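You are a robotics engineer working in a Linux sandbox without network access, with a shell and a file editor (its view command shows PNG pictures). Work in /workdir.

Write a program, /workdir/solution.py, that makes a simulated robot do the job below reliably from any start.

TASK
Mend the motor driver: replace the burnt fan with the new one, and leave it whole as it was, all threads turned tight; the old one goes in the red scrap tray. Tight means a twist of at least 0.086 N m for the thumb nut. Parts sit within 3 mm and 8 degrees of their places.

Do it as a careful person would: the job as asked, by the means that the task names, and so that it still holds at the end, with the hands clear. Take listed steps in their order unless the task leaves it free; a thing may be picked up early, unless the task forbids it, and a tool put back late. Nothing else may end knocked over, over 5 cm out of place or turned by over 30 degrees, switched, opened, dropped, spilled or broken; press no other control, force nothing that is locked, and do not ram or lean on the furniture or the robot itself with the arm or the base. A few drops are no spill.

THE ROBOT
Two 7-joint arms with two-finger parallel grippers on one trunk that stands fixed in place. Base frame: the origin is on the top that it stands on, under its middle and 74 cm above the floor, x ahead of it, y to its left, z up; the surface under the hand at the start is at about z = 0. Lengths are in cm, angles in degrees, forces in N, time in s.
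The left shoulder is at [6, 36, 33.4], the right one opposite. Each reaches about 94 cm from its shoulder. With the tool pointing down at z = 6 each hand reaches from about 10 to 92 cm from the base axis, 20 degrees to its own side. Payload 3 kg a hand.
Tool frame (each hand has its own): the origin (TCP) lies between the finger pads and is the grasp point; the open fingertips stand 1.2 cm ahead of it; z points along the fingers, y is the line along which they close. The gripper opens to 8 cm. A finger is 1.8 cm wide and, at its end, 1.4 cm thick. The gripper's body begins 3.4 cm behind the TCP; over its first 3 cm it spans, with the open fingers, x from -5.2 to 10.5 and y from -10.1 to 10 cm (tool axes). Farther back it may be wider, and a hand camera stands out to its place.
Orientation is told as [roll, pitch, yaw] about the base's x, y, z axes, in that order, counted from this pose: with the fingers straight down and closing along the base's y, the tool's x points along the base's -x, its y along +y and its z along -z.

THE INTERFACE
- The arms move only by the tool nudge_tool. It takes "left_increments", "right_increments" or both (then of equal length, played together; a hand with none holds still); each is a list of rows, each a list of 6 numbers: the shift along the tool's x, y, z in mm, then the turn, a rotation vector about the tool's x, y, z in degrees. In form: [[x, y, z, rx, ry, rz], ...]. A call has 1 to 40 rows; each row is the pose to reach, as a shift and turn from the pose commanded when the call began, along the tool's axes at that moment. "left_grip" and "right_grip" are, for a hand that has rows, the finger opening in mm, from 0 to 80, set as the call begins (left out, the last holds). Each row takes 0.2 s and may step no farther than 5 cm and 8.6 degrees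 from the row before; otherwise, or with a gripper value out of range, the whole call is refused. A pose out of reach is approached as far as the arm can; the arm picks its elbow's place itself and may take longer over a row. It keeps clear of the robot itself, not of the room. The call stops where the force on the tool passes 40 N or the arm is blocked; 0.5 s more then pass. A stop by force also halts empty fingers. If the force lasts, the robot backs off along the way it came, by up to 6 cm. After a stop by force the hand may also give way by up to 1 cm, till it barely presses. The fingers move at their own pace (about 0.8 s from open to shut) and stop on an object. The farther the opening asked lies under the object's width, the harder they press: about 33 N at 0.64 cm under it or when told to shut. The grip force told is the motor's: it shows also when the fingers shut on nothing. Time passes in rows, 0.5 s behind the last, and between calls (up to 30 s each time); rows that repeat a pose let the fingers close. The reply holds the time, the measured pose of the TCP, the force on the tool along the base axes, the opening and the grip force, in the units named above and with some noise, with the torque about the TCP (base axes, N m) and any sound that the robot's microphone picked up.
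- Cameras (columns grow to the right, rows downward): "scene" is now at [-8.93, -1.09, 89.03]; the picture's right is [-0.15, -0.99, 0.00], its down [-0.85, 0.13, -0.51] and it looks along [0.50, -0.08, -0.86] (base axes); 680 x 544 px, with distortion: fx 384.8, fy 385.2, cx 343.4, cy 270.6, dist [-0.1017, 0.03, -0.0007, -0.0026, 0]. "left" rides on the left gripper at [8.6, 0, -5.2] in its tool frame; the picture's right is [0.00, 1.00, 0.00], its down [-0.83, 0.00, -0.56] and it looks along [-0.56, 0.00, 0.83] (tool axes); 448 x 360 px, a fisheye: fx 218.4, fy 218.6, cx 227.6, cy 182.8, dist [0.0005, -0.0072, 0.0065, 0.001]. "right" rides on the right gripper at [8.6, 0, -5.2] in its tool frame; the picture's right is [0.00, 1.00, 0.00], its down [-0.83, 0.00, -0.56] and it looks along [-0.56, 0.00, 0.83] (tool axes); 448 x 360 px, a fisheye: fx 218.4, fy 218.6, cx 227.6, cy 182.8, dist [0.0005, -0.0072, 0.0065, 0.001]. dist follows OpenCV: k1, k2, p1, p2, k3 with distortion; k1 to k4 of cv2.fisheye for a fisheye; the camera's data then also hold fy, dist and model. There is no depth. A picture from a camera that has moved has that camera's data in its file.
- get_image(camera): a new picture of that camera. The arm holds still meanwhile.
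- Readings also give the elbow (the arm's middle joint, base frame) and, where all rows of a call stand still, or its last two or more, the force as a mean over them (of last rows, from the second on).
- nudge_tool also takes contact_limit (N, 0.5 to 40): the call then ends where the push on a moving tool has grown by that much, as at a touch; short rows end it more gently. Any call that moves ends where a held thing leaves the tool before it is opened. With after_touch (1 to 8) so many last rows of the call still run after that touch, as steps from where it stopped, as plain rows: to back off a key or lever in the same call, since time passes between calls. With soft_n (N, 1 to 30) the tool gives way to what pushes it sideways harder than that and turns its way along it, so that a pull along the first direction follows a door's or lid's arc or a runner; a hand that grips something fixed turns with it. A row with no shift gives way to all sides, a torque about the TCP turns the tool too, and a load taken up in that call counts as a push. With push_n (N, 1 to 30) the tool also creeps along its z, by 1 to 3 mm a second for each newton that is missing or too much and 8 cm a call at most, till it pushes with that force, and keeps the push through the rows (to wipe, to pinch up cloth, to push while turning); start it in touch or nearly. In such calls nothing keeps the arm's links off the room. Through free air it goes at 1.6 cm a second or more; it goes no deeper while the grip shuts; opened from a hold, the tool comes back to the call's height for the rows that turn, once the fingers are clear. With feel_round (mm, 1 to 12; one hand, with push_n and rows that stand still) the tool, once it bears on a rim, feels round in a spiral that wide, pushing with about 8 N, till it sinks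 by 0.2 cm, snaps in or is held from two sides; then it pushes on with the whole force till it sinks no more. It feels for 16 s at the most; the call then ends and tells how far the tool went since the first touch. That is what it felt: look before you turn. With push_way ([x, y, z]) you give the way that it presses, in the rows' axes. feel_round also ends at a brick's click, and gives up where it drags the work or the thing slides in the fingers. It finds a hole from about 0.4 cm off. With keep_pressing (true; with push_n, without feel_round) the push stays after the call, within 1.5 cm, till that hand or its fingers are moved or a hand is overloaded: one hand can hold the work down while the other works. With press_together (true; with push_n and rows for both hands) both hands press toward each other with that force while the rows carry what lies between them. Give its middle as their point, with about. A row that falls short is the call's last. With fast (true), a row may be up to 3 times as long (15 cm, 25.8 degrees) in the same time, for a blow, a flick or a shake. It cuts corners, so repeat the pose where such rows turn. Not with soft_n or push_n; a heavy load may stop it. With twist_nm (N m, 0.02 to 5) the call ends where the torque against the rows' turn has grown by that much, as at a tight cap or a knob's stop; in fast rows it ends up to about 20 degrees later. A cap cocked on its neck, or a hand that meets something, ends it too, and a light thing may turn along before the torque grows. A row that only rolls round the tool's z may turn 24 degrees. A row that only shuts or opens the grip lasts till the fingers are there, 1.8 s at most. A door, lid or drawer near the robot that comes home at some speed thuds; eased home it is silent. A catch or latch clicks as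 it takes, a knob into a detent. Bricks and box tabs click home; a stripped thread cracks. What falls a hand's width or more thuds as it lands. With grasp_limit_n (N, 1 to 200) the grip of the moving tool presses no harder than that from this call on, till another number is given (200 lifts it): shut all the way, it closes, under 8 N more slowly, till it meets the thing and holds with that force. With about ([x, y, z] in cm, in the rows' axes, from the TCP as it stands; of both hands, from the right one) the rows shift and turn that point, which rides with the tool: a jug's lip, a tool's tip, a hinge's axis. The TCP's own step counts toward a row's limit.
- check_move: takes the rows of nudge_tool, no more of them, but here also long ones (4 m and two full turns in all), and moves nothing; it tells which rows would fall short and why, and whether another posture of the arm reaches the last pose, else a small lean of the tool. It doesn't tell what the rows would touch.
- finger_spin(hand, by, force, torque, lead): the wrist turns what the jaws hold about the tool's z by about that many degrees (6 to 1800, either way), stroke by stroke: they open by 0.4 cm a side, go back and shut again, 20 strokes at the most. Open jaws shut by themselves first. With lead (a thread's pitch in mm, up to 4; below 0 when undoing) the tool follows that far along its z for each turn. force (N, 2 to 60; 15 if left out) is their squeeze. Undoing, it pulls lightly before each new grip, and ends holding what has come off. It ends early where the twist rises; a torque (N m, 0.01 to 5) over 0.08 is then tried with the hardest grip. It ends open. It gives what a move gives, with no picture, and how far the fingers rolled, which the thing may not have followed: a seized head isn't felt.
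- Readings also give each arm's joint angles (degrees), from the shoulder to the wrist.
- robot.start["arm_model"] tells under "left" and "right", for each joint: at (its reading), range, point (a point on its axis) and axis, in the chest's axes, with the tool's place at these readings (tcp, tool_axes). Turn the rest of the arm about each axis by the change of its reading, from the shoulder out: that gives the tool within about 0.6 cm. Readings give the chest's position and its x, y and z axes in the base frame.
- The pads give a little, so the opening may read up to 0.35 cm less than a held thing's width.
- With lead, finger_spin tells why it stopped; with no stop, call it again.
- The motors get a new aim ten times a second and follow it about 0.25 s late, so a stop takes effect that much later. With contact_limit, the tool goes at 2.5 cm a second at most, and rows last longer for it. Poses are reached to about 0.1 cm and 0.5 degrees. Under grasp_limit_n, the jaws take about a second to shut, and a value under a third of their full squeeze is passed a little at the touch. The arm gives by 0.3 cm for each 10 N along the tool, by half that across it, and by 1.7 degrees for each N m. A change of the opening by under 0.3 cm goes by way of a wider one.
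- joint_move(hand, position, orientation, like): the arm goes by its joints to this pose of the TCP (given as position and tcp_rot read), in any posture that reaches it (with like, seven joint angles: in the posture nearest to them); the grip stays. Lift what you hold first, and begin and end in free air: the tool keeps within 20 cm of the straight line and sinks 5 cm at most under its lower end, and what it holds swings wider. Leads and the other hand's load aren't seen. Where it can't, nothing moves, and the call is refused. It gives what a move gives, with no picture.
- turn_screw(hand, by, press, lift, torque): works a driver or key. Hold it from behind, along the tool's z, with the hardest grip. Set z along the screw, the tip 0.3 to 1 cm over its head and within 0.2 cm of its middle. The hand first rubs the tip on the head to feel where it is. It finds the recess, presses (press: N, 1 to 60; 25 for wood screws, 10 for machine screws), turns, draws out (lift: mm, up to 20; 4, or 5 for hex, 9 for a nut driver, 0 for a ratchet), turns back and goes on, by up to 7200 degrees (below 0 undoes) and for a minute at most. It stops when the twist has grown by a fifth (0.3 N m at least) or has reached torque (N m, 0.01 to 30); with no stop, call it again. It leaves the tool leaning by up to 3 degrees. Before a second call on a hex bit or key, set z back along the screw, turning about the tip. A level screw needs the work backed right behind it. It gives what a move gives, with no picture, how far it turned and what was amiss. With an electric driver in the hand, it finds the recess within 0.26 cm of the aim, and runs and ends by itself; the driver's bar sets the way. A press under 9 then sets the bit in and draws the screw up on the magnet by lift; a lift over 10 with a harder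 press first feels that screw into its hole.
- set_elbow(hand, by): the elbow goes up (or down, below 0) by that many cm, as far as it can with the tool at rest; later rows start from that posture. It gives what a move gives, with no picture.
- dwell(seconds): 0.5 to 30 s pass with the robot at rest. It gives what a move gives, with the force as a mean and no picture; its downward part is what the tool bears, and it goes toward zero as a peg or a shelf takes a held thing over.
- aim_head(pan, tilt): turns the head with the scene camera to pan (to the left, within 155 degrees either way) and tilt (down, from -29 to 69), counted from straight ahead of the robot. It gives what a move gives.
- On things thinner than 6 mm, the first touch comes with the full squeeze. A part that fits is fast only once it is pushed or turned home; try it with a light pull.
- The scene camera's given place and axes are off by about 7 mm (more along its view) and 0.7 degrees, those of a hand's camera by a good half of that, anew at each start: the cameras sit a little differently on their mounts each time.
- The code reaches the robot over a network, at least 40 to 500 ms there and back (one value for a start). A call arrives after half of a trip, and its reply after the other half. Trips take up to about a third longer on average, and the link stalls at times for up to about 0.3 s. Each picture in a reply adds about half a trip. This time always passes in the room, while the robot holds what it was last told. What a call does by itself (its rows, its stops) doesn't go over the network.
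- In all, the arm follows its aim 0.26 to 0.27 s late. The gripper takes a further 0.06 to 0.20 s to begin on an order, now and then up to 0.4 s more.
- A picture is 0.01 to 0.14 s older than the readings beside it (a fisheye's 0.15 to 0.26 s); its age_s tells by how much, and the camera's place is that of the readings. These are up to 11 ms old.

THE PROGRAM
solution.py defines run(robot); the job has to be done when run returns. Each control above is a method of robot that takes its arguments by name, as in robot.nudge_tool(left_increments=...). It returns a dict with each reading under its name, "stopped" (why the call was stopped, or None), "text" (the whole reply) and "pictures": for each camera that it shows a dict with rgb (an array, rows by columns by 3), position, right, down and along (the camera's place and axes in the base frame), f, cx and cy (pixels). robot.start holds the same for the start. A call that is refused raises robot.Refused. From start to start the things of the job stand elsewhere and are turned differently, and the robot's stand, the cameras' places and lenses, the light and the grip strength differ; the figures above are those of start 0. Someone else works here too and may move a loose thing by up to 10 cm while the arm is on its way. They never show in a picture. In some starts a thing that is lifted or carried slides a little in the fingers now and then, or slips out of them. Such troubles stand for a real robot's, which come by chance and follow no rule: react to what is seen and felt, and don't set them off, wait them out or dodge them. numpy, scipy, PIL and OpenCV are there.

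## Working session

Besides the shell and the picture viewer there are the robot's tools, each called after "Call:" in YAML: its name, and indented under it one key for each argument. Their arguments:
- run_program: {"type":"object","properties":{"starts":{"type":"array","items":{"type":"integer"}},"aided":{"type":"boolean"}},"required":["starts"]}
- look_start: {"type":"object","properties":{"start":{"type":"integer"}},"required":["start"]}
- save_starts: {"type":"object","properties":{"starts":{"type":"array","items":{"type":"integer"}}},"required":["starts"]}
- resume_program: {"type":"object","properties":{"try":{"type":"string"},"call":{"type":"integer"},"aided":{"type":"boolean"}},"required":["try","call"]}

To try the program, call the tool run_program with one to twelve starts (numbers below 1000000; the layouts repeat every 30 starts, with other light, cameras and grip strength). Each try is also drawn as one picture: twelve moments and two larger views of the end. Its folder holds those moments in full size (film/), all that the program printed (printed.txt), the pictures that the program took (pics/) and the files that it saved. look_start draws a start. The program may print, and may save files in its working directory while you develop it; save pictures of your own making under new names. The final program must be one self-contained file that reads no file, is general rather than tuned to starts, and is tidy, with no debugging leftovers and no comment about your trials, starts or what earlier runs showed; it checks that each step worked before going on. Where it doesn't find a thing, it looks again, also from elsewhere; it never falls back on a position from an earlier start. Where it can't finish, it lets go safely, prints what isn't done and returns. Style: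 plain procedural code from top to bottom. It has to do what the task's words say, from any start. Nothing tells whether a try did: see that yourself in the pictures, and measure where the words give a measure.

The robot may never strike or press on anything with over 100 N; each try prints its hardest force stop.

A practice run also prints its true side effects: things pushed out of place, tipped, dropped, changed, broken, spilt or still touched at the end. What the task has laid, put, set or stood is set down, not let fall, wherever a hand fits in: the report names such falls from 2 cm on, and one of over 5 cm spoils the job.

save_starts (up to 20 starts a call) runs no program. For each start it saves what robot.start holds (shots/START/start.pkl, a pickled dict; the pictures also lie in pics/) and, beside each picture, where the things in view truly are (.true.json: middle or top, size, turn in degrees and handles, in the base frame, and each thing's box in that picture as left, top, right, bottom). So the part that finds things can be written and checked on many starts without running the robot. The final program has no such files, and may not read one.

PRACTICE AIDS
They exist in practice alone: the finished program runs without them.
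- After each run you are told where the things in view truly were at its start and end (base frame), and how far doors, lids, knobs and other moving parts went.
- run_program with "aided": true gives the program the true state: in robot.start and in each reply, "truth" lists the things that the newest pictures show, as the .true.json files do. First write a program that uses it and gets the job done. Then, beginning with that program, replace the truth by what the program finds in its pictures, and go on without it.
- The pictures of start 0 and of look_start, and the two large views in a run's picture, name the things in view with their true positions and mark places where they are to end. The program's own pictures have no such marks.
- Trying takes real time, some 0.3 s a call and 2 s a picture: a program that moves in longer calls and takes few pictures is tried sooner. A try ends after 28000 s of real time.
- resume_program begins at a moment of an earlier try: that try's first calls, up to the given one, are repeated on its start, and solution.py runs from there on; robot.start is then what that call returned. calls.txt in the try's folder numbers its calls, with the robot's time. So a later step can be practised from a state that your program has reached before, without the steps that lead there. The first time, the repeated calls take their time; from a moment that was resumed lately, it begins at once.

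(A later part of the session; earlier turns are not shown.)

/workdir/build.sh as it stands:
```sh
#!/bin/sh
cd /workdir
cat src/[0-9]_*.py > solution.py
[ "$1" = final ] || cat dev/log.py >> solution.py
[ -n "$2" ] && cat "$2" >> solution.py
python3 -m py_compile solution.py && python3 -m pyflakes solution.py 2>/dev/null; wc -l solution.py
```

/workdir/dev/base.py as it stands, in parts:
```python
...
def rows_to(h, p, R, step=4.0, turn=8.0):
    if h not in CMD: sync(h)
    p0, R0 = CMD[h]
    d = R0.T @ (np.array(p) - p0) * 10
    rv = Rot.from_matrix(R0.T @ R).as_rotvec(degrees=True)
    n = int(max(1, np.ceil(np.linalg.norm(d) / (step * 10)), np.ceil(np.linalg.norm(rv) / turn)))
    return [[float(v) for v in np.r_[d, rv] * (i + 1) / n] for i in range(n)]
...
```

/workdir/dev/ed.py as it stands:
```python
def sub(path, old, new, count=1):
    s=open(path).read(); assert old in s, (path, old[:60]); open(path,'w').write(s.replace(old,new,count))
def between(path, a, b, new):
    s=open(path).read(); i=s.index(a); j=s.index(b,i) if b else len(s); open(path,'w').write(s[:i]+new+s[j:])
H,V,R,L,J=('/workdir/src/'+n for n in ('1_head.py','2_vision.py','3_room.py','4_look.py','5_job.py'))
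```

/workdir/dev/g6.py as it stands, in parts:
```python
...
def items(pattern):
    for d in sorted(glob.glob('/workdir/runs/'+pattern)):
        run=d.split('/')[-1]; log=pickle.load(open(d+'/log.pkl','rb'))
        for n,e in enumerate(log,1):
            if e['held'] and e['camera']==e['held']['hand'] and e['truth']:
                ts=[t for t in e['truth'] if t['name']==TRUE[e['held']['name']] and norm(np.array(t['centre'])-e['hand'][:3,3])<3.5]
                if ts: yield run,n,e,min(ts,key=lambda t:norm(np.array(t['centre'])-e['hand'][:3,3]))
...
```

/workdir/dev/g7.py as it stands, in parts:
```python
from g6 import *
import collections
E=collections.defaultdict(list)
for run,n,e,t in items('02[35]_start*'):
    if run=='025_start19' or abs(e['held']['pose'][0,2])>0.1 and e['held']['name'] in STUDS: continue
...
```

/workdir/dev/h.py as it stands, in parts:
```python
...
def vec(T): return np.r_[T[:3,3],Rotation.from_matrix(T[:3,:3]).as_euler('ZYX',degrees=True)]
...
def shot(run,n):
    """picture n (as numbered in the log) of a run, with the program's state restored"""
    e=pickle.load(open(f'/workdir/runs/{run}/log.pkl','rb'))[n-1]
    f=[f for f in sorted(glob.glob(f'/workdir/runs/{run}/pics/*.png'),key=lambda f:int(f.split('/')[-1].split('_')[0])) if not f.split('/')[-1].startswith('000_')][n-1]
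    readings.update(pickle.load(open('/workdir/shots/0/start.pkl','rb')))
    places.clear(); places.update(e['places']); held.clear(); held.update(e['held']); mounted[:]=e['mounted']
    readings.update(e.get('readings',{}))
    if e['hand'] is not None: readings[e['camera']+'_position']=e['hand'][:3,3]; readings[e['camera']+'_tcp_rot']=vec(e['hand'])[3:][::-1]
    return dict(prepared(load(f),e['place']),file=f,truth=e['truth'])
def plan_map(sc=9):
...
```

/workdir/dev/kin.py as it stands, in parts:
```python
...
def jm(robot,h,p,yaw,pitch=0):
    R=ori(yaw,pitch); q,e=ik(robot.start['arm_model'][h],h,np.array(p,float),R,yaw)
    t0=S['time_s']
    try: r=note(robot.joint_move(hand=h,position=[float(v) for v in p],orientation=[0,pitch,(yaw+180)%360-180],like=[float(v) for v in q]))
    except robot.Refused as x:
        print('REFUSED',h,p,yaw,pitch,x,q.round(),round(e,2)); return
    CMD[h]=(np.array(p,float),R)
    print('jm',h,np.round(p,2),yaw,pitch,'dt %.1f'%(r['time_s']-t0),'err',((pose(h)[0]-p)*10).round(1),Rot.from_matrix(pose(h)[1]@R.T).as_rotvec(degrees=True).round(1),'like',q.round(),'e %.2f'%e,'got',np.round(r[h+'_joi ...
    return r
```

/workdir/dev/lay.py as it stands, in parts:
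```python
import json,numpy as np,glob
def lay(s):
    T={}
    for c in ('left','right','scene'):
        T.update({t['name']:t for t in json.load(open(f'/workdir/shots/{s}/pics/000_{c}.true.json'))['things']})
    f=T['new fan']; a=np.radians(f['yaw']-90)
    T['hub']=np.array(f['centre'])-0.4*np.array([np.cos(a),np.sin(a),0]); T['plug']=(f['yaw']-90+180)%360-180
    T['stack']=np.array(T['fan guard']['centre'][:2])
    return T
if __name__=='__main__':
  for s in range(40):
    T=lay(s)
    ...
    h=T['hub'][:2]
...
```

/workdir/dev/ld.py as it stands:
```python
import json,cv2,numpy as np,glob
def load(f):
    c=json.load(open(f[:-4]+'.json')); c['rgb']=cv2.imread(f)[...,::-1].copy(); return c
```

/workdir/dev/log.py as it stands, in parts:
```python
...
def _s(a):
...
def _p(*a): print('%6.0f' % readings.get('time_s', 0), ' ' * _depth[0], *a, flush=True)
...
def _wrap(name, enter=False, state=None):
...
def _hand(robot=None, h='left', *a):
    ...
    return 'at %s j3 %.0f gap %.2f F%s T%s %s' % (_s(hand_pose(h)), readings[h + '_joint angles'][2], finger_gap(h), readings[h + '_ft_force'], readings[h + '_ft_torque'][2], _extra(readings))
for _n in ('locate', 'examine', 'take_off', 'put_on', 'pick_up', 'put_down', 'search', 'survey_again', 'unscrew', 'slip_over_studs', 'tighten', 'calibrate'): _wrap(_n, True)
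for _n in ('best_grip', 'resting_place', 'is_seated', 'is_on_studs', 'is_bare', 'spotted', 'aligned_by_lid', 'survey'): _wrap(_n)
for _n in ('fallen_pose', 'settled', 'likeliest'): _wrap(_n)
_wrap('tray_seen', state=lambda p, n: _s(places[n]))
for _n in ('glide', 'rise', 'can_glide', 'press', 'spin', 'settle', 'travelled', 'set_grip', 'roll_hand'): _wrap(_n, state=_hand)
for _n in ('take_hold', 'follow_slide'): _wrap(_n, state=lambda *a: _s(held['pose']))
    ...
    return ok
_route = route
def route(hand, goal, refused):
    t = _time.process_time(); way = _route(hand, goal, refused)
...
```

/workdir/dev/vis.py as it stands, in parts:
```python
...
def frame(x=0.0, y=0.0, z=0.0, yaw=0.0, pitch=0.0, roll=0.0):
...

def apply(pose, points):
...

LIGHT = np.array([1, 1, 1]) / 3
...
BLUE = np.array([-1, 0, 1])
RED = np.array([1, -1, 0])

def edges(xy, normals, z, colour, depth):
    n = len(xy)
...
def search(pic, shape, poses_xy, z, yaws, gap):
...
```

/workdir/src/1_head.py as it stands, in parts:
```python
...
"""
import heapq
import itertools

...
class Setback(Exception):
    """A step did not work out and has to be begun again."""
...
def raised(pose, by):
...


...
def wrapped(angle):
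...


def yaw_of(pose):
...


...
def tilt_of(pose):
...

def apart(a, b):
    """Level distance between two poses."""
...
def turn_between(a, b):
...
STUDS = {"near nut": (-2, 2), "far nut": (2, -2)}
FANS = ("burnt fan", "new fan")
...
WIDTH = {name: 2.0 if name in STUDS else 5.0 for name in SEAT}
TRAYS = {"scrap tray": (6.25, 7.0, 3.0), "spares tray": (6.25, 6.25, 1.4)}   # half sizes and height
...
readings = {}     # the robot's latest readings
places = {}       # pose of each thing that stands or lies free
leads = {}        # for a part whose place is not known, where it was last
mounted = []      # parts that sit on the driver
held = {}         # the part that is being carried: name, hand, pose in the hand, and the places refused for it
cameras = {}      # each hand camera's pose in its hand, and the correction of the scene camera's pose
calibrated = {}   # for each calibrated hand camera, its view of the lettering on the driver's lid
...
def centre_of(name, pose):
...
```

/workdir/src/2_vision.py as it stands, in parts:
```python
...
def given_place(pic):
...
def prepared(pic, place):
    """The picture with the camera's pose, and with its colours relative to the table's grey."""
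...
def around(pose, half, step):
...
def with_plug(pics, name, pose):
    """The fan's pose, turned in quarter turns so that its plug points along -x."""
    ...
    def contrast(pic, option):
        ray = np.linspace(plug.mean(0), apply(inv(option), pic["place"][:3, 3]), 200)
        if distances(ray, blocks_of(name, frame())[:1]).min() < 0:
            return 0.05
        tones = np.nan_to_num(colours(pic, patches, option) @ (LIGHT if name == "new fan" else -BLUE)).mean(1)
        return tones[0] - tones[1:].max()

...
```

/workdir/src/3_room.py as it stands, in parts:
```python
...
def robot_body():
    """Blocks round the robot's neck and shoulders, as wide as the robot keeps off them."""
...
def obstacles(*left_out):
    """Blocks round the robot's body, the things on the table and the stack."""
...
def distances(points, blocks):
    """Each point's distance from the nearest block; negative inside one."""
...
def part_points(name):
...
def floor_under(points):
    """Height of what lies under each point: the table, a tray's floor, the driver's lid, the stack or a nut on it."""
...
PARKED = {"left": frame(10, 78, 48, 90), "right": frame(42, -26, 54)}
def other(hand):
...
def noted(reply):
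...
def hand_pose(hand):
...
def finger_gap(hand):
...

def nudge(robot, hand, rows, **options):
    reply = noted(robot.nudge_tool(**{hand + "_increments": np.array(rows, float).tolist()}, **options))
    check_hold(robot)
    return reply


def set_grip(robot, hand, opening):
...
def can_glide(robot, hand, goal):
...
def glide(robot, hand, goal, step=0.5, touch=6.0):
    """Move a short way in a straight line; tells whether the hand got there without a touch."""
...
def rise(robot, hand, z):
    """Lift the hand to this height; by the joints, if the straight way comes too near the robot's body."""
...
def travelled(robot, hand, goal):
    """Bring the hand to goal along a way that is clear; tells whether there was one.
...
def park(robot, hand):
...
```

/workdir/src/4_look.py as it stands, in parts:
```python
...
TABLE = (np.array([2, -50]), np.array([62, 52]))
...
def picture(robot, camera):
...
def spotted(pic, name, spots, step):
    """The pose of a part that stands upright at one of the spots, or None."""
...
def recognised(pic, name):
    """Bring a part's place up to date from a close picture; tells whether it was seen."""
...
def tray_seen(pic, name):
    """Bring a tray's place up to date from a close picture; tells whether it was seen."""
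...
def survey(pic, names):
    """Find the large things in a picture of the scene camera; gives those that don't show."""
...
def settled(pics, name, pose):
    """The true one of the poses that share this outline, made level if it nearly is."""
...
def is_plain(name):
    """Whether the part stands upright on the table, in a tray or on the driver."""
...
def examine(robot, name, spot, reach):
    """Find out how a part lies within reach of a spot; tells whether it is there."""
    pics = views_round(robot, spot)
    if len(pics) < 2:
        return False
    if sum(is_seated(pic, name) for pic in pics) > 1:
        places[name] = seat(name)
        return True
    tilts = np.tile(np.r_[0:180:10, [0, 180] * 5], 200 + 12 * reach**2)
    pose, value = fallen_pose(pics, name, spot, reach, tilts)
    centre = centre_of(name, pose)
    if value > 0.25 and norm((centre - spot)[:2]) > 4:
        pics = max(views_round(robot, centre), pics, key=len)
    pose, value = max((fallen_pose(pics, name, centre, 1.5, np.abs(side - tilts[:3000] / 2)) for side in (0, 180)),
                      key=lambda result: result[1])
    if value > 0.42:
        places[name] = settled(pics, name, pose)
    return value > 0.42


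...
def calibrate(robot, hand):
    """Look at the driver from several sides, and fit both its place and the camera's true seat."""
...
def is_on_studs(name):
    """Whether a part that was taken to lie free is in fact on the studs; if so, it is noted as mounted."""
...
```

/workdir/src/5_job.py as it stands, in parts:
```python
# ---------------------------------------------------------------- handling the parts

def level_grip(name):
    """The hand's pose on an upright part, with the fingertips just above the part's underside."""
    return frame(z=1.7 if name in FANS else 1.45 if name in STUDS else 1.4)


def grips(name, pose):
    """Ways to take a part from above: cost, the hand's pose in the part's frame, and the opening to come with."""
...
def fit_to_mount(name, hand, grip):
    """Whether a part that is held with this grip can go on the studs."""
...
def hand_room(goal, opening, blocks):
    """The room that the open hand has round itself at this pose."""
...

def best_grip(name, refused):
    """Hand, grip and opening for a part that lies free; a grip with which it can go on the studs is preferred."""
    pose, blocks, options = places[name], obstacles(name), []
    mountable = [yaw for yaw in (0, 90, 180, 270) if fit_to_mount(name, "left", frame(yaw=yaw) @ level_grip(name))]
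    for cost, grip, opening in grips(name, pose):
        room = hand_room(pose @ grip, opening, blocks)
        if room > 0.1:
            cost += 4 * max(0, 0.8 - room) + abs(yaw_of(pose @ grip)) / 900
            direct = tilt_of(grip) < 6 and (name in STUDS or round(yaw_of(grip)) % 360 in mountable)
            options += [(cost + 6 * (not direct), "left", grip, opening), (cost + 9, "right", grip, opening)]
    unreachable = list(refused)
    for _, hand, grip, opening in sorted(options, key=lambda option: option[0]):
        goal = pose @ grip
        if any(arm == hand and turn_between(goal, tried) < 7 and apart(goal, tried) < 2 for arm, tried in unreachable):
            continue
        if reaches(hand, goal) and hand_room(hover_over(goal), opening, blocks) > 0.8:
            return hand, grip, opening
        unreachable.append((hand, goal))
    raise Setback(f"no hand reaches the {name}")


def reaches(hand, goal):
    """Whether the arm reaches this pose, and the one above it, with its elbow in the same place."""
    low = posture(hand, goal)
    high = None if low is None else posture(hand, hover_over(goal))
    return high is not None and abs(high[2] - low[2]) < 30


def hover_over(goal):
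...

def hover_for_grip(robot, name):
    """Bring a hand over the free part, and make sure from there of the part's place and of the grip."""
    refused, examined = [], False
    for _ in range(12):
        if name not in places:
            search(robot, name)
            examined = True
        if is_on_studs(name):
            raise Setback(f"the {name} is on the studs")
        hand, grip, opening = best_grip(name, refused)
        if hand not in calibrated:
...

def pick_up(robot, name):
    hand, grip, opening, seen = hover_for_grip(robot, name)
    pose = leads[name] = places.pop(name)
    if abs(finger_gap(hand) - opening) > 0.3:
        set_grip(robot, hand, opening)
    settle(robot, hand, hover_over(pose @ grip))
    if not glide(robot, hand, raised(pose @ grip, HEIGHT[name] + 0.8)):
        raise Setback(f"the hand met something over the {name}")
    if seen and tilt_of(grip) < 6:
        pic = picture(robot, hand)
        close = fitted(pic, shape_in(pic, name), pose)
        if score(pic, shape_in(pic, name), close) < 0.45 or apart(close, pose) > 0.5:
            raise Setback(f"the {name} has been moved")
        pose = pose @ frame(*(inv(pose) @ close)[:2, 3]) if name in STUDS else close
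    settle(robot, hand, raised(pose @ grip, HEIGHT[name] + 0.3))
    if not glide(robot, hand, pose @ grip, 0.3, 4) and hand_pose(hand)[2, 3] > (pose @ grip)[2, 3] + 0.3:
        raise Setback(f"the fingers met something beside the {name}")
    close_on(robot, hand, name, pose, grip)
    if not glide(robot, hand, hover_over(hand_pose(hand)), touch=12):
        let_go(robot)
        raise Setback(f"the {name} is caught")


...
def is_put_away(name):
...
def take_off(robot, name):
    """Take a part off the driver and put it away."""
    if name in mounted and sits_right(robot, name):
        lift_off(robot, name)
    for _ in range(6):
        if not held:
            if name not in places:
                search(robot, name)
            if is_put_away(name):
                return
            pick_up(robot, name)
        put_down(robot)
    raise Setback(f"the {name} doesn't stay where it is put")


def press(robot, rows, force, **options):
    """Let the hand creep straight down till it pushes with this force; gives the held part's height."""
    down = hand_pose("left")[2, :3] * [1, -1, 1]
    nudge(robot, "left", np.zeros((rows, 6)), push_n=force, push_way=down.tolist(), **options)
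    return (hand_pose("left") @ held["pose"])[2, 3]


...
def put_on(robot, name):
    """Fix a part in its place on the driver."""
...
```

View /tmp/a.png

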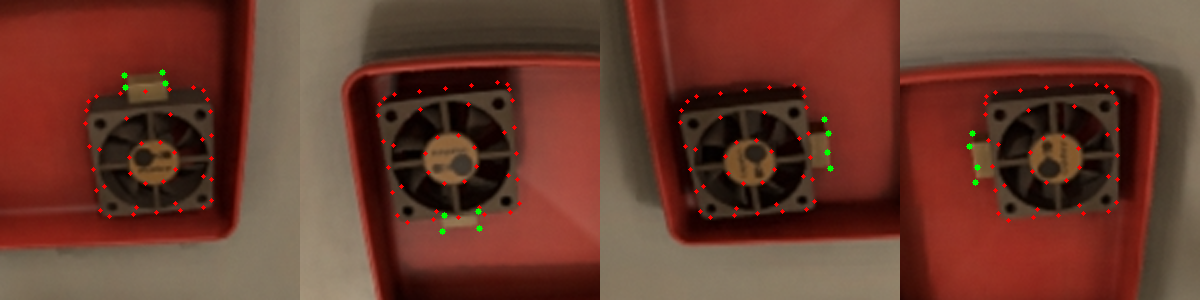

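```bash
cd /workdir && cp -r src src_032 && python3 - <<'EOF'
exec(open('/workdir/dev/ed.py').read())
sub(H,'''mounted = []      # parts that sit on the driver
''','''mounted = []      # parts that sit on the driver
fallen = set()    # parts that have slipped out of the fingers and have not been set down since
''')
sub(H,'''RED = np.array([1, -1, 0])
''','''RED = np.array([1, -1, 0])
TAN = np.array([0, 2, -2])
''')
sub(V,'''(LIGHT if name == "new fan" else -BLUE)''','''(LIGHT if name == "new fan" else TAN)''')
sub(R,'''        held.clear()
        set_grip(robot, hand, WIDTH[name] + 0.6)
''','''        held.clear()
        fallen.add(name)
        set_grip(robot, hand, WIDTH[name] + 0.6)
''')
sub(L,'''    if value > 0.42:
        places[name] = settled(pics, name, pose)
    return value > 0.42
''','''    if value < 0.42:
        sightings = [spotted(pic, name, around(frame(*centre), 2, 0.2), 0.2) for pic in pics]
        sightings = [sighting for sighting in sightings if sighting is not None]
        if sum(apart(sighting, sightings[0]) < 0.2 for sighting in sightings) < 3:
            return False
        pose = sightings[0]
    places[name] = settled(pics, name, pose)
    return True
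''')
between(J,'def best_grip(name, refused):','def reaches(hand, goal):','''def is_among(hand, goal, refused, turn):
    return any(arm == hand and turn_between(goal, tried) < turn and apart(goal, tried) < 2 for arm, tried in refused)


def best_grip(name, refused):
    """Hand, grip and opening for a part that lies free, or None; a grip that fits for mounting it is preferred."""
    pose, blocks, options = places[name], obstacles(name), []
    mountable = [yaw for yaw in (0, 90, 180, 270) if fit_to_mount(name, "left", frame(yaw=yaw) @ level_grip(name))]
    for cost, grip, opening in grips(name, pose):
        room = hand_room(pose @ grip, opening, blocks)
        if room > 0.1:
            cost += 4 * max(0, 0.8 - room) + abs(yaw_of(pose @ grip)) / 900
            direct = tilt_of(grip) < 6 and (name in STUDS or round(yaw_of(grip)) % 360 in mountable)
            options += [(cost + 6 * (not direct), "left", grip, opening), (cost + 9, "right", grip, opening)]
    unreachable = list(refused)
    for _, hand, grip, opening in sorted(options, key=lambda option: option[0]):
        goal = pose @ grip
        if not is_among(hand, goal, unreachable, 7):
            if reaches(hand, goal) and hand_room(hover_over(goal), opening, blocks) > 0.8:
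                return Approach(hand, grip, opening, None)
            unreachable.append((hand, goal))
    return None


def free_shifts(name):
    """Straight shifts along which a free part meets nothing; short ones that end with room for a grip come first."""
    pose, blocks, body, options = places[name], obstacles(name), robot_body(), []
    points = apply(pose, part_points(name))
    least, floor = min(0.3, distances(points, blocks).min() - 0.05), floor_under(points).min()
    turns = range(0, 360, 45) if name in STUDS else (0, 180) if name in FANS else (0, 90, 180, 270)
    for bearing in range(0, 360, 15):
        for length in range(1, 16):
            shift = frame(*apply(frame(yaw=bearing), [length, 0, 0]))
            middle, shifted = centre_of(name, shift @ pose), apply(shift, points)
            if distances(shifted, blocks).min() < least or floor_under(shifted).min() != floor:
                break
            if length > 1 and ((TABLE[0] < middle[:2]) & (middle[:2] < TABLE[1])).all():
                goals = [frame(*middle[:2], floor, yaw_of(pose) + turn) @ level_grip(name) for turn in turns]
                room = max(hand_room(goal, WIDTH[name] + 1.2, blocks) for goal in goals)
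                options.append((length - 5 * min(room, 2) - 2 * min(distances(middle, body), 14), shift))
    return [shift for _, shift in sorted(options, key=lambda option: option[0])]


def best_slide(name, refused):
    """Hand, touch and shift with which the shut fingertips, pressed on a free part's top, can slide it elsewhere."""
    pose, blocks, touches = places[name], obstacles(name), []
    top = np.r_[centre_of(name, pose)[:2], apply(pose, part_points(name))[:, 2].max()]

    def room_at(goal):
        return min(hand_room(goal, 0, blocks), hand_room(hover_over(goal), 0, blocks) - 0.5)

    for lean, yaw in itertools.product((0, -15, 15, -30, 30, 45), range(0, 360, 15)):
        goal = frame(*top, yaw, lean) @ frame(-0.9 * np.sign(lean), 0, 1.2)
        room = room_at(goal)
        touches += [(abs(lean) / 15 - 2 * min(room, 2) + 2 * (hand == "right"), hand, goal) for hand in PARKED
                    if room > 0.2 and not is_among(hand, goal, refused, 20) and reaches(hand, goal)]
    for shift, (_, hand, goal) in itertools.product(free_shifts(name), sorted(touches, key=lambda touch: touch[0])):
        if all(room_at(passed) > 0.2 for passed in np.linspace(shift @ goal, goal, 6)) and reaches(hand, shift @ goal):
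            return Approach(hand, inv(pose) @ goal, 0, shift)
    raise Setback(f"no hand reaches the {name}")


''')
between(J,'def hover_for_grip(robot, name):','def pick_up(robot, name):','''def slide(robot, hand, name, goal, shift):
    """Set the shut fingertips on a free part and draw it along."""
    leads[name] = places.pop(name)
    if not glide(robot, hand, raised(goal, 0.7), touch=4):
        raise Setback(f"the hand met something over the {name}")
    if not glide(robot, hand, raised(goal, -0.6), 0.08, 2):
        leads[name] = shift @ leads[name]
        nudge(robot, hand, rows_to(hand, shift @ hand_pose(hand), 0.3), push_n=4, push_way=downward(hand))
    rise(robot, hand, hover_over(goal)[2, 3])


def hover_for_grip(robot, name):
    """Bring a hand over the free part, and make sure from there of the part's place and of the grip.

    A part that lies where no hand can grip it is first slid to a better place.
    """
    refused, examined, slides = [], False, 0
    for _ in range(24):
        if name not in places:
            search(robot, name)
            examined = True
        if is_on_studs(name):
            raise Setback(f"the {name} is on the studs")
        hand, grip, opening, _ = best_grip(name, refused) or best_slide(name, refused)
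        if hand not in calibrated:
            calibrate(robot, hand)
        park(robot, other(hand))
        goal = places[name] @ grip
        if not travelled(robot, hand, hover_over(goal)):
            refused.append((hand, goal))
            continue
        set_grip(robot, hand, opening)
        pic = picture(robot, hand)
        for tray in TRAYS.keys() & places.keys():
            if apart(places[tray], goal) < 16:
                tray_seen(pic, tray)
        seen = is_plain(name) and recognised(pic, name)
        if is_plain(name) and not seen and not examined:
            leads[name] = places.pop(name)
            continue
        choice, grip, opening, shift = best_grip(name, refused) or best_slide(name, refused)
        goal = places[name] @ grip
        if choice != hand or apart(goal, hand_pose(hand)) > 1.5 or turn_between(goal, hand_pose(hand)) > 8:
            continue
        if abs(finger_gap(hand) - opening) > 0.3:
            set_grip(robot, hand, opening)
        if not can_glide(robot, hand, goal):
            refused.append((hand, goal))
        elif shift is None:
            return hand, grip, seen
        else:
            slide(robot, hand, name, goal, shift)
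    raise Setback(f"no hand gets over the {name}")


''')
sub(J,'''refused, examined, slides = [], False, 0''','''refused, examined = [], False''')
sub(J,'''    hand, grip, opening, seen = hover_for_grip(robot, name)
    pose = leads[name] = places.pop(name)
    if abs(finger_gap(hand) - opening) > 0.3:
        set_grip(robot, hand, opening)
''','''    hand, grip, seen = hover_for_grip(robot, name)
    pose = leads[name] = places.pop(name)
''')
sub(J,'''    down = hand_pose("left")[2, :3] * [1, -1, 1]
    nudge(robot, "left", np.zeros((rows, 6)), push_n=force, push_way=down.tolist(), **options)
''','''    nudge(robot, "left", np.zeros((rows, 6)), push_n=force, push_way=downward("left"), **options)
''')
sub(R,'''def nudge(robot, hand, rows, **options):''','''def downward(hand):
    """The way straight down, in the tool's axes."""
    return (hand_pose(hand)[2, :3] * [1, -1, 1]).tolist()


def nudge(robot, hand, rows, **options):''')
sub(J,'''# ---------------------------------------------------------------- handling the parts

''','''# ---------------------------------------------------------------- handling the parts

# How a hand comes at a free part: its pose in the part's frame, its opening and, if it only slides the part, the shift.
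Approach = collections.namedtuple("Approach", "hand grip opening shift")


''')
sub(H,'import heapq\n','import collections\nimport heapq\n')
sub(J,'''            if is_put_away(name):
                return
            pick_up(robot, name)
''','''            if is_put_away(name) and not (name == "burnt fan" and name in fallen):
                return
            fallen.discard(name)
            pick_up(robot, name)
''')
EOF
cd dev; cat > w1.py <<'EOF'
from f3 import *
import h
pics=[shot('033_start234',n) for n in (25,26,27,28)]; name='burnt fan'
h.views_round=lambda r,s: pics
print(examine(None,name,np.array([30.8,-19.3,11]),11), vec(places[name]).round(2))
for p in pics: print(vec(with_plug([p],name,places[name])).round(1))
t0=time.process_time(); print(best_grip(name,[])); a=best_slide(name,[]); print(a.hand,vec(places[name]@a.grip).round(1),a.shift[:2,3],time.process_time()-t0)
import re
for run in ('033_start101','033_start119','033_start118','033_start102','033_start218','033_start221','033_start233','033_start239'):
    L=pickle.load(open(f'/workdir/runs/{run}/log.pkl','rb'))
    for n,e in enumerate(L,1):
        if 'burnt fan' in e['places'] and not e['held']:
            p=shot(run,n); q=places['burnt fan']; print(run,n,'plug off',round(wrapped(yaw_of(with_plug([p],name,q))-yaw_of(q)))); break
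EOF
OMP_NUM_THREADS=1 python3 w1.py
```

```text
True [ 32.35 -18.48   0.4   -9.24   0.     0.  ]
[ 32.4 -18.5   0.4  -9.2   0.    0. ]
[ 32.4 -18.5   0.4  -9.2   0.    0. ]
[ 32.4 -18.5   0.4  -9.2   0.    0. ]
[ 32.4 -18.5   0.4  -9.2   0.    0. ]
None
left [ 32.4 -18.5   3.6  90.    0.    0. ] [-1.03527618 -3.86370331] 3.9497352390000007
033_start101 27 plug off 0
033_start119 27 plug off 0
033_start118 27 plug off 0
033_start102 27 plug off 0
033_start218 27 plug off 0
033_start221 27 plug off 0
033_start233 27 plug off 0
033_start239 27 plug off 0
```

```bash
cd /workdir && python3 - <<'EOF'
exec(open('/workdir/dev/ed.py').read())
sub('/workdir/dev/log.py',"""'tighten', 'calibrate'): _wrap(_n, True)""","""'tighten', 'calibrate', 'slide'): _wrap(_n, True)""")
sub('/workdir/dev/log.py',"""for _n in ('best_grip', ""","""for _n in ('best_grip', 'best_slide', """)
sub('/workdir/dev/log.py',"""_route = route
""","""_nudge = nudge
def nudge(robot, hand, rows, **o):
    r = _nudge(robot, hand, rows, **o)
    if o.get('push_n') and np.abs(rows).max() > 0: _p('DRAG', len(rows), _hand(robot, hand))
    return r
def can_glide(robot, hand, goal):
    text = robot.check_move(**{hand + "_increments": rows_to(hand, goal, 5).tolist()})['text']
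    ok = "every row is in reach" in text
    _p('can_glide', hand, _s(goal), ok, '' if ok else (text.replace('\\n', ' / ')[:420], readings[hand + '_joint angles']))
    return ok
_route = route
""")
sub('/workdir/dev/log.py',"'rise', 'can_glide', ","'rise', ")
import pickle
st=pickle.load(open('/workdir/shots/0/start.pkl','rb'))
import numpy as np, json
am=json.loads(json.dumps(st['arm_model'],default=lambda o:np.asarray(o).tolist()))
open('/workdir/dev/x_res.py','w').write('''

_ARM = %r
def _run(robot):
    noted(robot.start); readings.setdefault('arm_model', _ARM); _p(list(robot.start))
    noted(robot.dwell(seconds=0.5))
    for hand in PARKED:
        cameras[hand] = inv(hand_pose(hand)) @ given_place(robot.get_image(camera=hand)['pictures'][hand])
    cameras['scene'] = frame()
    r = robot.get_image(camera='scene'); T = {}
    for t in r['truth']: T.setdefault(t['name'], []).append(t)
    _p({k: [t.get('centre') for t in v] for k, v in T.items()})
    pic = prepared(r['pictures']['scene'], given_place(r['pictures']['scene']))
    if T['burnt fan'][0]['centre'][0] < 26:
        places['driver'] = frame(27.1, -3.7); mounted[:] = []; todo = 'new fan'
        places.update({'filter': frame(40, -18), 'guard': frame(16, -4), 'near nut': frame(36, -11.9), 'far nut': frame(34, -18), 'burnt fan': frame(23.3, -22.1, 0.4, -2)})
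        leads[todo] = frame(*T[todo][0]['centre'])
    else:
        places['driver'] = frame(32.1, 6.3); mounted[:] = ['new fan']; todo = 'filter'
        places.update({'guard': frame(22, -2.1), 'near nut': frame(22, 6), 'far nut': frame(40.1, 0), 'burnt fan': frame(30.8, -19.3, 0.4, 4)})
        leads[todo] = frame(38.9, -4.8)
    survey(pic, ['leaflet', *TRAYS]); _p({k: _s(v) for k, v in places.items()})
    places['driver'] = calibrate(robot, 'left')
    try: put_on(robot, todo)
    except Setback as e: _p('END', e)
''' % am)
EOF
./build.sh dev dev/x_res.py; grep -n "" runs/032_start101/calls.txt | sed -n '235,277p' | cut -d: -f2 | tr '\n' ';'
```

```text
1833 solution.py
235 671.9 s nudge_tool;236 673.2 s dwell;237 673.5 s get_image;238 680.7 s joint_move;239 683.2 s joint_move;240 687.5 s joint_move;241 689.9 s joint_move;242 691.1 s dwell;243 691.4 s get_image;244 693.9 s joint_move;245 695.2 s dwell;246 695.4 s get_image;247 699.3 s joint_move;248 700.6 s dwell;249 700.9 s get_image;250 704.8 s joint_move;251 706.1 s dwell;252 706.4 s get_image;253 708.3 s joint_move;254 709.6 s dwell;255 709.8 s get_image;256 715.6 s joint_move;257 716.9 s dwell;258 717.2 s get_image;259 719.4 s joint_move;260 720.7 s dwell;261 721.0 s get_image;262 725.4 s joint_move;263 727.0 s nudge_tool;264 728.3 s dwell;265 728.6 s get_image;266 730.7 s check_move;267 731.7 s joint_move;268 736.1 s nudge_tool;269 737.2 s joint_move;270 738.2 s joint_move;271 739.2 s joint_move;272 740.2 s joint_move;273 742.8 s nudge_tool;274 744.4 s nudge_tool;275 746.0 s nudge_tool;276 751.4 s nudge_tool;277 775.5 s joint_move;
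```

Call:
resume_program:
  try: "032_start101"
  call: 319
  aided: true

```text
start 101: the program ran to its end; ended at 1204 s after 152 calls; force stops 0; side effects: driver fan is still touched; picture: runs/034_start101/film.png
truly, at the start (base frame, cm): new fan middle [9.3, 20.4, 1.0], turned 49.0 degrees; dust filter middle [27.1, -3.7, 7.4], turned -90.0 degrees; fan guard middle [27.1, -3.7, 8.3], turned -90.0 degrees; thumb nut middle [25.1, -1.7, 9.5], turned -90.0 degrees; thumb nut middle [29.1, -5.7, 9.5], turned -90.0 degrees; burnt fan middle [26.7, -3.7, 6.0], turned -90.0 degrees; red scrap tray top [23.5, -22.0, 0.4], turned -62.0 degrees; motor driver leaflet middle [49.9, 5.5, 13.3], turned -73.0 degrees; motor driver middle [26.0, -1.2, 4.8], turned -90.0 degrees; spares tray middle [26.0, 22.8, 0.7], turned -90.0 degrees; scrap tray middle [23.5, -22.0, 1.5], turned -62.0 degrees
truly, at the end (base frame, cm): new fan middle [31.9, -0.6, 12.3], turned 90.0 degrees; dust filter middle [40.0, -18.0, 0.5], turned -90.0 degrees; fan guard middle [16.0, -3.7, 0.5], turned -91.0 degrees; thumb nut middle [36.0, -11.9, 0.7], turned 91.0 degrees; thumb nut middle [34.0, -18.0, 0.7], turned 88.0 degrees; burnt fan middle [22.9, -22.0, 1.4], turned -92.0 degrees; red scrap tray top [23.5, -22.0, 0.4], turned -62.0 degrees; new fan rotor middle [31.5, -0.6, 12.2], turned to -7.3 degrees (shut 0.0, open 360.0); motor driver middle [26.0, -1.1, 4.8], turned -90.0 degrees; motor driver leaflet middle [49.9, 5.5, 13.3], turned -73.0 degrees; burnt fan rotor middle [23.3, -22.0, 1.4], turned to 0.0 degrees (shut 0.0, open 360.0); scrap tray middle [23.5, -22.0, 1.5], turned -62.0 degrees; spares tray middle [26.0, 22.8, 0.7], turned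 -90.0 degrees
truly, parts that move: new fan rotor turns from 0 (shut) to 360 (open) degrees: -0 at the start, -7.3 to 6.1 on the way, -7.3 at the end; burnt fan rotor turns from 0 (shut) to 360 (open) degrees: 0 at the start, 0 to 0 on the way, 0 at the end
```

```bash
cd /workdir; grep -v "^ *$" runs/034_start101/printed.txt | cut -c1-200 | sed -n '2,3p;18,200p' | grep -v "is_seated" | head -110
```

```text
   897  {'new fan': [[2.7, 19.7, 1.0]], 'dust filter': [[40.0, -18.0, 0.5]], 'fan guard': [[16.0, -3.7, 0.5]], 'thumb nut': [[36.0, -11.9, 0.7], [34.0, -18.0, 0.7]], 'burnt fan': [[22.9, -22.0, 1.4]],
   897  survey pic (leaflet scrap tray spares tray) -> () 
   931   picture 6 left 
   933   travelled left [31.62,-0.62,13.0,0.15,0.0,-0.0] -> True at [31.6,-0.62,13.03,0.1,0.2,0.0] j3 -1 gap 6.04 F[0.7, 0.4, -1.1] T0.0 
   934   picture 7 left 
   934  calibrate left -> [27.03,-3.64,-0.0,0.15,0.0,-0.0] 
   934  > put_on new fan
   934   > slip_over_studs new fan
   934    > pick_up new fan
   934     > search new fan
   934      > examine new fan 11
   934       > calibrate right
   934        rise left 13.00 -> None at [31.59,-0.64,13.02,0.0,0.2,0.1] j3 -1 gap 6.04 F[-0.1, 0.3, 0.2] T0.0 
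   934        route [[32, -1, 25, 0], [10, 78, 48, 90]] cpu 0.5 
   942        travelled left [10.0,78.0,48.0,90.0,0.0,0.0] -> True at [9.96,78.01,48.03,89.8,0.1,-0.1] j3 -2 gap 6.04 F[0.5, -0.3, 0.2] T-0.01 
   944        travelled right [31.63,-3.62,19.0,0.15,0.0,-0.0] -> True at [31.6,-3.57,18.96,0.0,-0.3,0.0] j3 2 gap 6.13 F[-0.9, -0.1, 0.4] T0.02 
   945        picture 8 right 
   947        travelled right [27.22,-3.61,13.0,0.59,-0.0,-0.0] -> True at [27.18,-3.62,13.0,0.5,0.2,0.2] j3 5 gap 6.13 F[-0.2, -0.4, 0.0] T-0.02 
   949        picture 9 right 
   952        travelled right [27.2,-1.61,13.0,90.59,0.0,-0.0] -> True at [27.18,-1.58,12.96,90.6,0.1,0.1] j3 5 gap 6.13 F[-0.2, 1.1, -0.8] T0.0 
   954        picture 10 right 
   958        travelled right [27.22,-3.61,13.0,-179.41,0.0,0.0] -> True at [27.23,-3.63,13.02,-179.3,-0.1,0.0] j3 3 gap 6.13 F[-0.1, -0.3, -1.0] T0.02 
   959        picture 11 right 
   960        travelled right [22.62,-3.65,14.0,-179.41,0.0,0.0] -> True at [22.61,-3.61,13.94,-179.4,0.1,-0.1] j3 1 gap 6.13 F[0.2, 0.0, -0.1] T0.0 
   962        picture 12 right 
   968        travelled right [31.82,-3.56,14.0,0.59,-0.0,-0.0] -> True at [31.88,-3.57,14.02,0.7,0.1,0.0] j3 9 gap 6.13 F[0.0, -0.2, -0.7] T0.01 
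   969        picture 13 right 
   971        travelled right [31.62,-0.61,13.0,0.26,-0.0,-0.0] -> True at [31.6,-0.62,13.01,0.2,0.1,0.0] j3 -1 gap 6.13 F[0.0, -0.3, 0.0] T0.0 
   972        picture 14 right 
   972       calibrate right -> [27.03,-3.63,-0.0,0.26,-0.0,-0.0] 
   972       route None cpu 0.0 [54.8, 3.8, -0.7, 149.6, 0.3, 26.6, 53.7]
   972       travelled right [4.2,19.7,14.0,0.0,0.0,0.0] -> False at [31.6,-0.65,13.01,0.2,0.1,0.0] j3 -1 gap 6.13 F[-0.5, -1.0, -0.2] T-0.01 
   972       route None cpu 0.0 [54.8, 3.8, -0.7, 149.6, 0.3, 26.6, 53.7]
   972       travelled right [1.2,19.7,14.0,180.0,0.0,0.0] -> False at [31.6,-0.65,13.01,0.2,0.1,0.0] j3 -1 gap 6.13 F[-0.5, -1.0, -0.2] T-0.01 
   975       travelled right [2.7,21.2,14.0,90.0,0.0,0.0] -> True at [2.67,21.24,13.97,89.9,0.1,0.2] j3 49 gap 6.13 F[0.5, 0.3, 0.0] T-0.03 
   976       picture 15 right 
   976       route None cpu 0.0 [45.4, 30.5, 48.9, 120.6, -33.6, 43.5, 25.8]
   976       travelled right [2.7,18.2,14.0,-90.0,0.0,0.0] -> False at [2.66,21.2,13.97,90.0,0.1,0.1] j3 49 gap 6.13 F[-0.5, -0.3, 0.8] T0.01 
   979       travelled right [3.76,20.76,14.0,45.0,0.0,0.0] -> True at [3.78,20.8,13.97,45.0,-0.1,0.1] j3 49 gap 6.13 F[-0.9, -0.2, 0.3] T0.03 
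   980       picture 16 right 
   980       route None cpu 0.0 [44.1, 29.5, 48.8, 121.9, -33.2, 42.6, 69.4]
   980       travelled right [1.64,18.64,14.0,-135.0,0.0,0.0] -> False at [3.77,20.8,13.96,45.2,0.0,0.1] j3 49 gap 6.13 F[0.0, -0.3, 0.0] T0.04 
   980       route None cpu 3.4 [44.1, 29.5, 48.8, 121.9, -33.2, 42.6, 69.4]
   980       travelled right [1.64,20.76,14.0,135.0,0.0,0.0] -> False at [3.77,20.8,13.96,45.2,0.0,0.1] j3 49 gap 6.13 F[0.0, -0.3, 0.0] T0.04 
   980       route [[24, 0, 16, 45], [4, 19, 14, -45]] cpu 1.2 
   994       travelled right [3.76,18.64,14.0,-45.0,0.0,0.0] -> True at [3.74,18.6,14.02,-45.1,-0.1,-0.1] j3 52 gap 6.13 F[-0.2, 1.2, -0.3] T0.05 
   995       picture 17 right 
   995       fallen_pose (pic pic pic) new fan 11 -> ([2.28,19.92,0.16,43.05,1.46,2.43] 0.83) 
   995       fallen_pose (pic pic pic) new fan 1.50 -> ([2.38,19.8,0.15,133.09,2.21,0.93] 0.81) 
   995       fallen_pose (pic pic pic) new fan 1.50 -> ([2.34,19.89,2.11,-45.5,1.87,-179.59] 0.82) 
   995       settled (pic pic pic) new fan [2.34,19.89,2.11,-45.5,1.87,-179.59] -> [2.33,19.92,0.11,134.48,0.0,0.0] 
   995      examine new fan 11 -> True 
   995     is_on_studs new fan -> False 
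   995     best_grip new fan () -> (right [-0.0,-1.68,2.2,-90.0,-15.0,0.0] 6.20 None) 
   995     route [[24, 0, 16, 44], [4, 21, 13, 44]] cpu 1.3 
  1012     travelled right [3.52,21.1,13.0,44.48,-15.0,0.0] -> True at [3.5,21.09,12.98,44.6,-15.0,-0.1] j3 48 gap 6.13 F[0.2, 0.1, -0.5] T-0.01 
  1013     set_grip right 6.20 -> None at [3.54,21.06,12.98,44.6,-15.0,-0.1] j3 48 gap 6.13 F[0.1, 0.4, 0.2] T0.03 
  1014     picture 18 right 
  1014     likeliest pic new fan 0.15 -> ([2.41,19.92,0.0,-46.87,-0.0,0.0] 0.90) 
  1014     spotted pic new fan 0.15 -> [2.41,19.92,0.0,133.13,0.0,-0.0] 
  1014     best_grip new fan () -> (right [-0.0,-1.68,2.2,-90.0,-15.0,0.0] 6.20 None) 
  1014     can_glide right [3.64,21.07,2.2,43.13,-15.0,-0.0] False ("right hand would fall short: row 2, 3 (row 2: the arm would meet the robot's body; short by 2.7 cm and 0.0 degrees; no clear postur
  1014     is_on_studs new fan -> False 
  1014     best_grip new fan ((right [3.64,21.07,2.2,43.13,-15.0,-0.0])) -> None 
  1014     best_slide new fan ((right [3.64,21.07,2.2,43.13,-15.0,-0.0])) -> (right [-0.0,-0.0,3.2,-58.13,0.0,0.0] 0 [4.24,-4.24,0.0,0.0,0.0,0.0]) 
  1021     travelled right [2.41,19.92,13.0,75.0,0.0,0.0] -> True at [2.4,19.9,12.98,75.0,-0.1,-0.2] j3 50 gap 6.13 F[-0.5, -0.8, 0.5] T0.0 
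  1022     set_grip right 0 -> None at [2.4,19.89,12.96,75.1,-0.1,-0.2] j3 50 gap 0.01 F[0.5, 0.0, 0.1] T0.0 
  1024     picture 19 right 
  1024     likeliest pic new fan 0.15 -> ([2.39,19.97,0.0,-47.01,0.0,0.0] 0.90) 
  1024     spotted pic new fan 0.15 -> [2.39,19.97,0.0,132.99,-0.0,-0.0] 
  1024     best_grip new fan ((right [3.64,21.07,2.2,43.13,-15.0,-0.0])) -> None 
  1024     best_slide new fan ((right [3.64,21.07,2.2,43.13,-15.0,-0.0])) -> (right [0.0,-0.0,3.2,-57.99,0.0,-0.0] 0 [4.24,-4.24,0.0,0.0,0.0,0.0]) 
  1024     can_glide right [2.39,19.97,3.2,75.0,0.0,0.0] True 
  1024     > slide right new fan [2.39,19.97,3.2,75.0,0.0,0.0] [4.24,-4.24,0.0,0.0,0.0,0.0]
  1032      glide right [2.39,19.97,3.9,75.0,0.0,0.0] touch=4 -> True at [2.37,19.98,3.99,75.0,-0.0,0.3] j3 38 gap 0.01 F[0.0, 0.6, -0.3] T-0.01 
  1035      glide right [2.39,19.97,2.6,75.0,0.0,0.0] 0.08 2 -> False at [2.42,20.0,3.22,75.0,0.0,0.2] j3 38 gap 0.01 F[0.5, 0.3, 0.0] T0.03 stopped in row 12 (right hand): the force on the tool chang
  1040      DRAG 21 at [6.65,15.76,3.22,75.0,-0.0,0.3] j3 37 gap 0.01 F[-0.9, 0.7, 3.7] T0.01 
  1044      rise right 13.00 -> None at [6.67,15.7,12.85,75.0,-0.0,0.3] j3 52 gap 0.01 F[0.0, 0.1, 0.7] T0.02 
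  1044     > search new fan
  1044      > examine new fan 11
  1047       travelled right [8.13,15.73,14.0,0.0,0.0,0.0] -> True at [8.1,15.78,14.02,0.1,0.0,-0.1] j3 26 gap 0.01 F[-0.2, 0.2, -0.1] T0.04 
  1048       picture 20 right new fan (6.9, 15.6, 1.0) y43.0 t0
  1048       route None cpu 0.0 [61.3, 14.5, 25.6, 133.7, -11.2, 33.9, 95.3]
  1048       travelled right [5.13,15.73,14.0,180.0,0.0,0.0] -> False at [8.13,15.76,13.99,0.2,0.0,-0.1] j3 26 gap 0.01 F[-0.7, -0.5, 0.6] T-0.01 
  1048       route [[24, 16, 16, 0], [7, 17, 14, 90]] cpu 0.4 
  1053       travelled right [6.63,17.23,14.0,90.0,0.0,0.0] -> True at [6.66,17.23,13.98,89.9,-0.2,-0.1] j3 49 gap 0.01 F[-0.3, -0.4, 1.2] T0.0 
  1054       picture 21 right 
  1054       route [[34, 0, 16, 90], [7, 14, 14, -90]] cpu 0.6 
  1062       travelled right [6.63,14.23,14.0,-90.0,0.0,0.0] -> True at [6.63,14.25,14.03,-90.0,-0.2,0.0] j3 51 gap 0.01 F[-0.8, -0.9, -0.3] T0.01 
  1063       picture 22 right 
  1070       travelled right [7.69,16.79,14.0,45.0,0.0,0.0] -> True at [7.63,16.77,14.0,45.1,0.0,-0.1] j3 24 gap 0.01 F[0.2, -0.1, 0.3] T0.04 
  1071       picture 23 right 
  1071       fallen_pose (pic pic pic pic) new fan 11 -> ([6.62,15.89,-0.01,-47.61,-0.57,0.62] 0.82) 
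  1071       fallen_pose (pic pic pic pic) new fan 1.50 -> ([6.55,15.87,0.06,-46.81,-0.73,-0.21] 0.82) 
  1071       fallen_pose (pic pic pic pic) new fan 1.50 -> ([6.55,15.79,2.15,-137.73,1.36,177.41] 0.80) 
  1071       settled (pic pic pic pic) new fan [6.55,15.87,0.06,-46.81,-0.73,-0.21] -> [6.54,15.88,0.06,133.19,0.0,0.0] 
  1071      examine new fan 11 -> True 
  1071     is_on_studs new fan -> False 
  1071     best_grip new fan ((right [3.64,21.07,2.2,43.13,-15.0,-0.0])) -> (right [0.0,0.0,1.7,0.0,0.0,0.0] 6.20 None) 
  1082     travelled right [6.54,15.88,13.0,133.19,0.0,0.0] -> True at [6.55,15.86,12.95,133.3,0.0,0.0] j3 50 gap 0.01 F[0.1, -0.3, -0.2] T-0.03 
  1084     set_grip right 6.20 -> None at [6.51,15.86,12.98,133.2,0.0,0.0] j3 50 gap 6.24 F[0.2, -1.0, -0.2] T-0.02 
  1085     picture 24 right 
  1085     likeliest pic new fan 0.15 -> ([6.61,15.89,0.0,-46.73,0.0,-0.0] 0.93) 
  1085     spotted pic new fan 0.15 -> [6.61,15.89,0.0,133.27,-0.0,0.0] 
  1085     best_grip new fan ((right [3.64,21.07,2.2,43.13,-15.0,-0.0])) -> (right [0.0,0.0,1.7,0.0,0.0,0.0] 6.20 None) 
  1085     can_glide right [6.61,15.89,1.7,133.27,-0.0,0.0] True 
  1092     settle right [6.61,15.89,13.0,133.27,-0.0,0.0] -> None at [6.62,15.91,12.99,133.2,0.0,0.0] j3 50 gap 6.24 F[0.0, -0.5, 0.0] T-0.01 
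  1096     glide right [6.61,15.89,4.5,133.27,-0.0,0.0] -> True at [6.6,15.78,4.55,133.2,0.0,0.1] j3 37 gap 6.24 F[-0.3, -0.1, 0.7] T0.03 
  1097     picture 25 right 
  1100     settle right [6.56,15.93,4.0,133.21,-0.0,0.0] -> None at [6.53,15.93,4.12,133.2,0.0,0.0] j3 36 gap 6.24 F[0.6, 0.4, -0.7] T-0.01 
```

```bash
cd /workdir && grep -v "^ *$" runs/034_start101/printed.txt | tail -16 | cut -c1-175; grep -h "press " runs/033_*/printed.txt | awk '{print $3,$4,$6}' | sort | uniq -c | sort -k2,2 -k3,3 -k4,4n | awk '{printf "%s×(%s %s→%s) ",$1,$2,$3,$4}'
```

```text
  1170     glide left [26.06,12.01,13.0,-89.5,0.0,0.0] touch=12 -> True at [25.97,12.05,12.97,-89.5,0.1,-0.1] j3 2 gap 4.93 F[-0.6, -0.1, -0.1] T0.01 
  1173    travelled left [27.04,-3.64,13.15,-179.85,0.0,0.0] -> True at [27.02,-3.62,13.14,-179.7,0.0,0.1] j3 3 gap 4.93 F[0.1, -0.2, -0.7] T0.03 
  1174    picture 31 left new fan (26.8, -3.6, 12.4) y-90.0 t0
  1174    follow_slide pic -> None [-0.16,0.06,-1.56,180.0,0.0,0.0]
  1179    settle left [26.87,-3.58,11.41,-179.85,0.0,0.0] -> None at [26.89,-3.6,11.53,-179.6,0.0,0.1] j3 3 gap 4.93 F[-0.2, -0.3, -0.9] T0.03 
  1184    press 22 4 -> 6.70 at [26.89,-3.62,8.26,-179.6,0.0,0.1] j3 3 gap 4.93 F[-0.4, -0.1, -0.6] T-0.03 
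  1188    press 15 8 -> 5.14 at [26.96,-3.67,6.7,-179.7,0.0,0.0] j3 3 gap 4.93 F[-0.3, 0.1, 7.5] T-0.03 
  1192    press 15 8 -> 5.14 at [26.95,-3.67,6.7,-179.7,0.0,0.0] j3 3 gap 4.93 F[0.1, -0.2, 7.0] T0.03 
  1197    glide left [26.95,-3.67,13.0,-179.7,0.0,0.0] 0.30 15 -> True at [26.88,-3.55,12.5,-179.6,0.0,0.1] j3 5 gap 4.93 F[0.6, 0.4, -0.4] T-0.04 
  1202    travelled left [31.62,-0.62,13.0,0.15,0.0,-0.0] -> True at [31.62,-0.61,12.99,0.0,-0.2,-0.1] j3 -7 gap 4.93 F[0.8, -1.1, -0.5] T0.05 
  1203    picture 32 left new fan (31.9, -0.6, 12.3) y90.0 t0
  1203    aligned_by_lid pic [27.03,-3.64,-0.0,0.15,0.0,-0.0] -> [27.03,-3.62,-0.0,0.2,0.0,-0.0] 
  1203    ! slip_over_studs new fan the new fan doesn't go down on the studs
  1203   ! put_on new fan the new fan doesn't go down on the studs
  1203  END the new fan doesn't go down on the studs
cameras {'left': '[-8.98,0.1,5.64,90.01,0.11,145.51]', 'right': '[-9.05,0.06,5.45,89.8,0.08,145.25]', 'scene': '[0.0,0.0,0.0,0.0,0.0,0.0]'}
1×(11 4→8.19) 2×(11 4→8.30) 1×(11 4→8.34) 2×(11 4→8.38) 1×(11 4→8.39) 1×(11 4→8.44) 1×(11 4→8.49) 1×(15 4→7.57) 1×(15 4→7.59) 1×(15 4→7.67) 1×(15 4→7.71) 1×(15 4→7.80) 1×(15 4→7.83) 1×(15 4→7.86) 1×(15 4→7.92) 1×(15 4→7.93) 3×(15 8→4.99) 1×(15 8→5.00) 2×(15 8→5.01) 2×(15 8→5.02) 1×(15 8→5.03) 2×(15 8→5.41) 1×(15 8→6.99) 1×(15 8→7.01) 2×(15 8→7.02) 2×(15 8→7.03) 2×(15 8→7.04) 1×(15 8→7.05) 3×(15 8→7.90) 2×(15 8→7.91) 1×(15 8→7.92) 3×(15 8→7.93) 1×(15 8→9.21) 1×(22 4→6.50) 1×(22 4→6.55) 1×(22 4→6.57) 1×(22 4→6.65) 1×(22 4→6.74) 1×(22 4→6.76) 1×(22 4→6.85) 1×(22 4→6.91) 1×(22 4→7.05) 1×(22 4→7.09) 1×(3 5→->) 4×(8 4→9.19) 4×(8 4→9.20) 2×(8 4→9.21) 1×(8 4→9.22) 1×(8 4→9.23) 3×(8 4→9.24) 1×(8 4→9.25) 1×(8 4→9.39) 1×(8 4→9.54) 
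```

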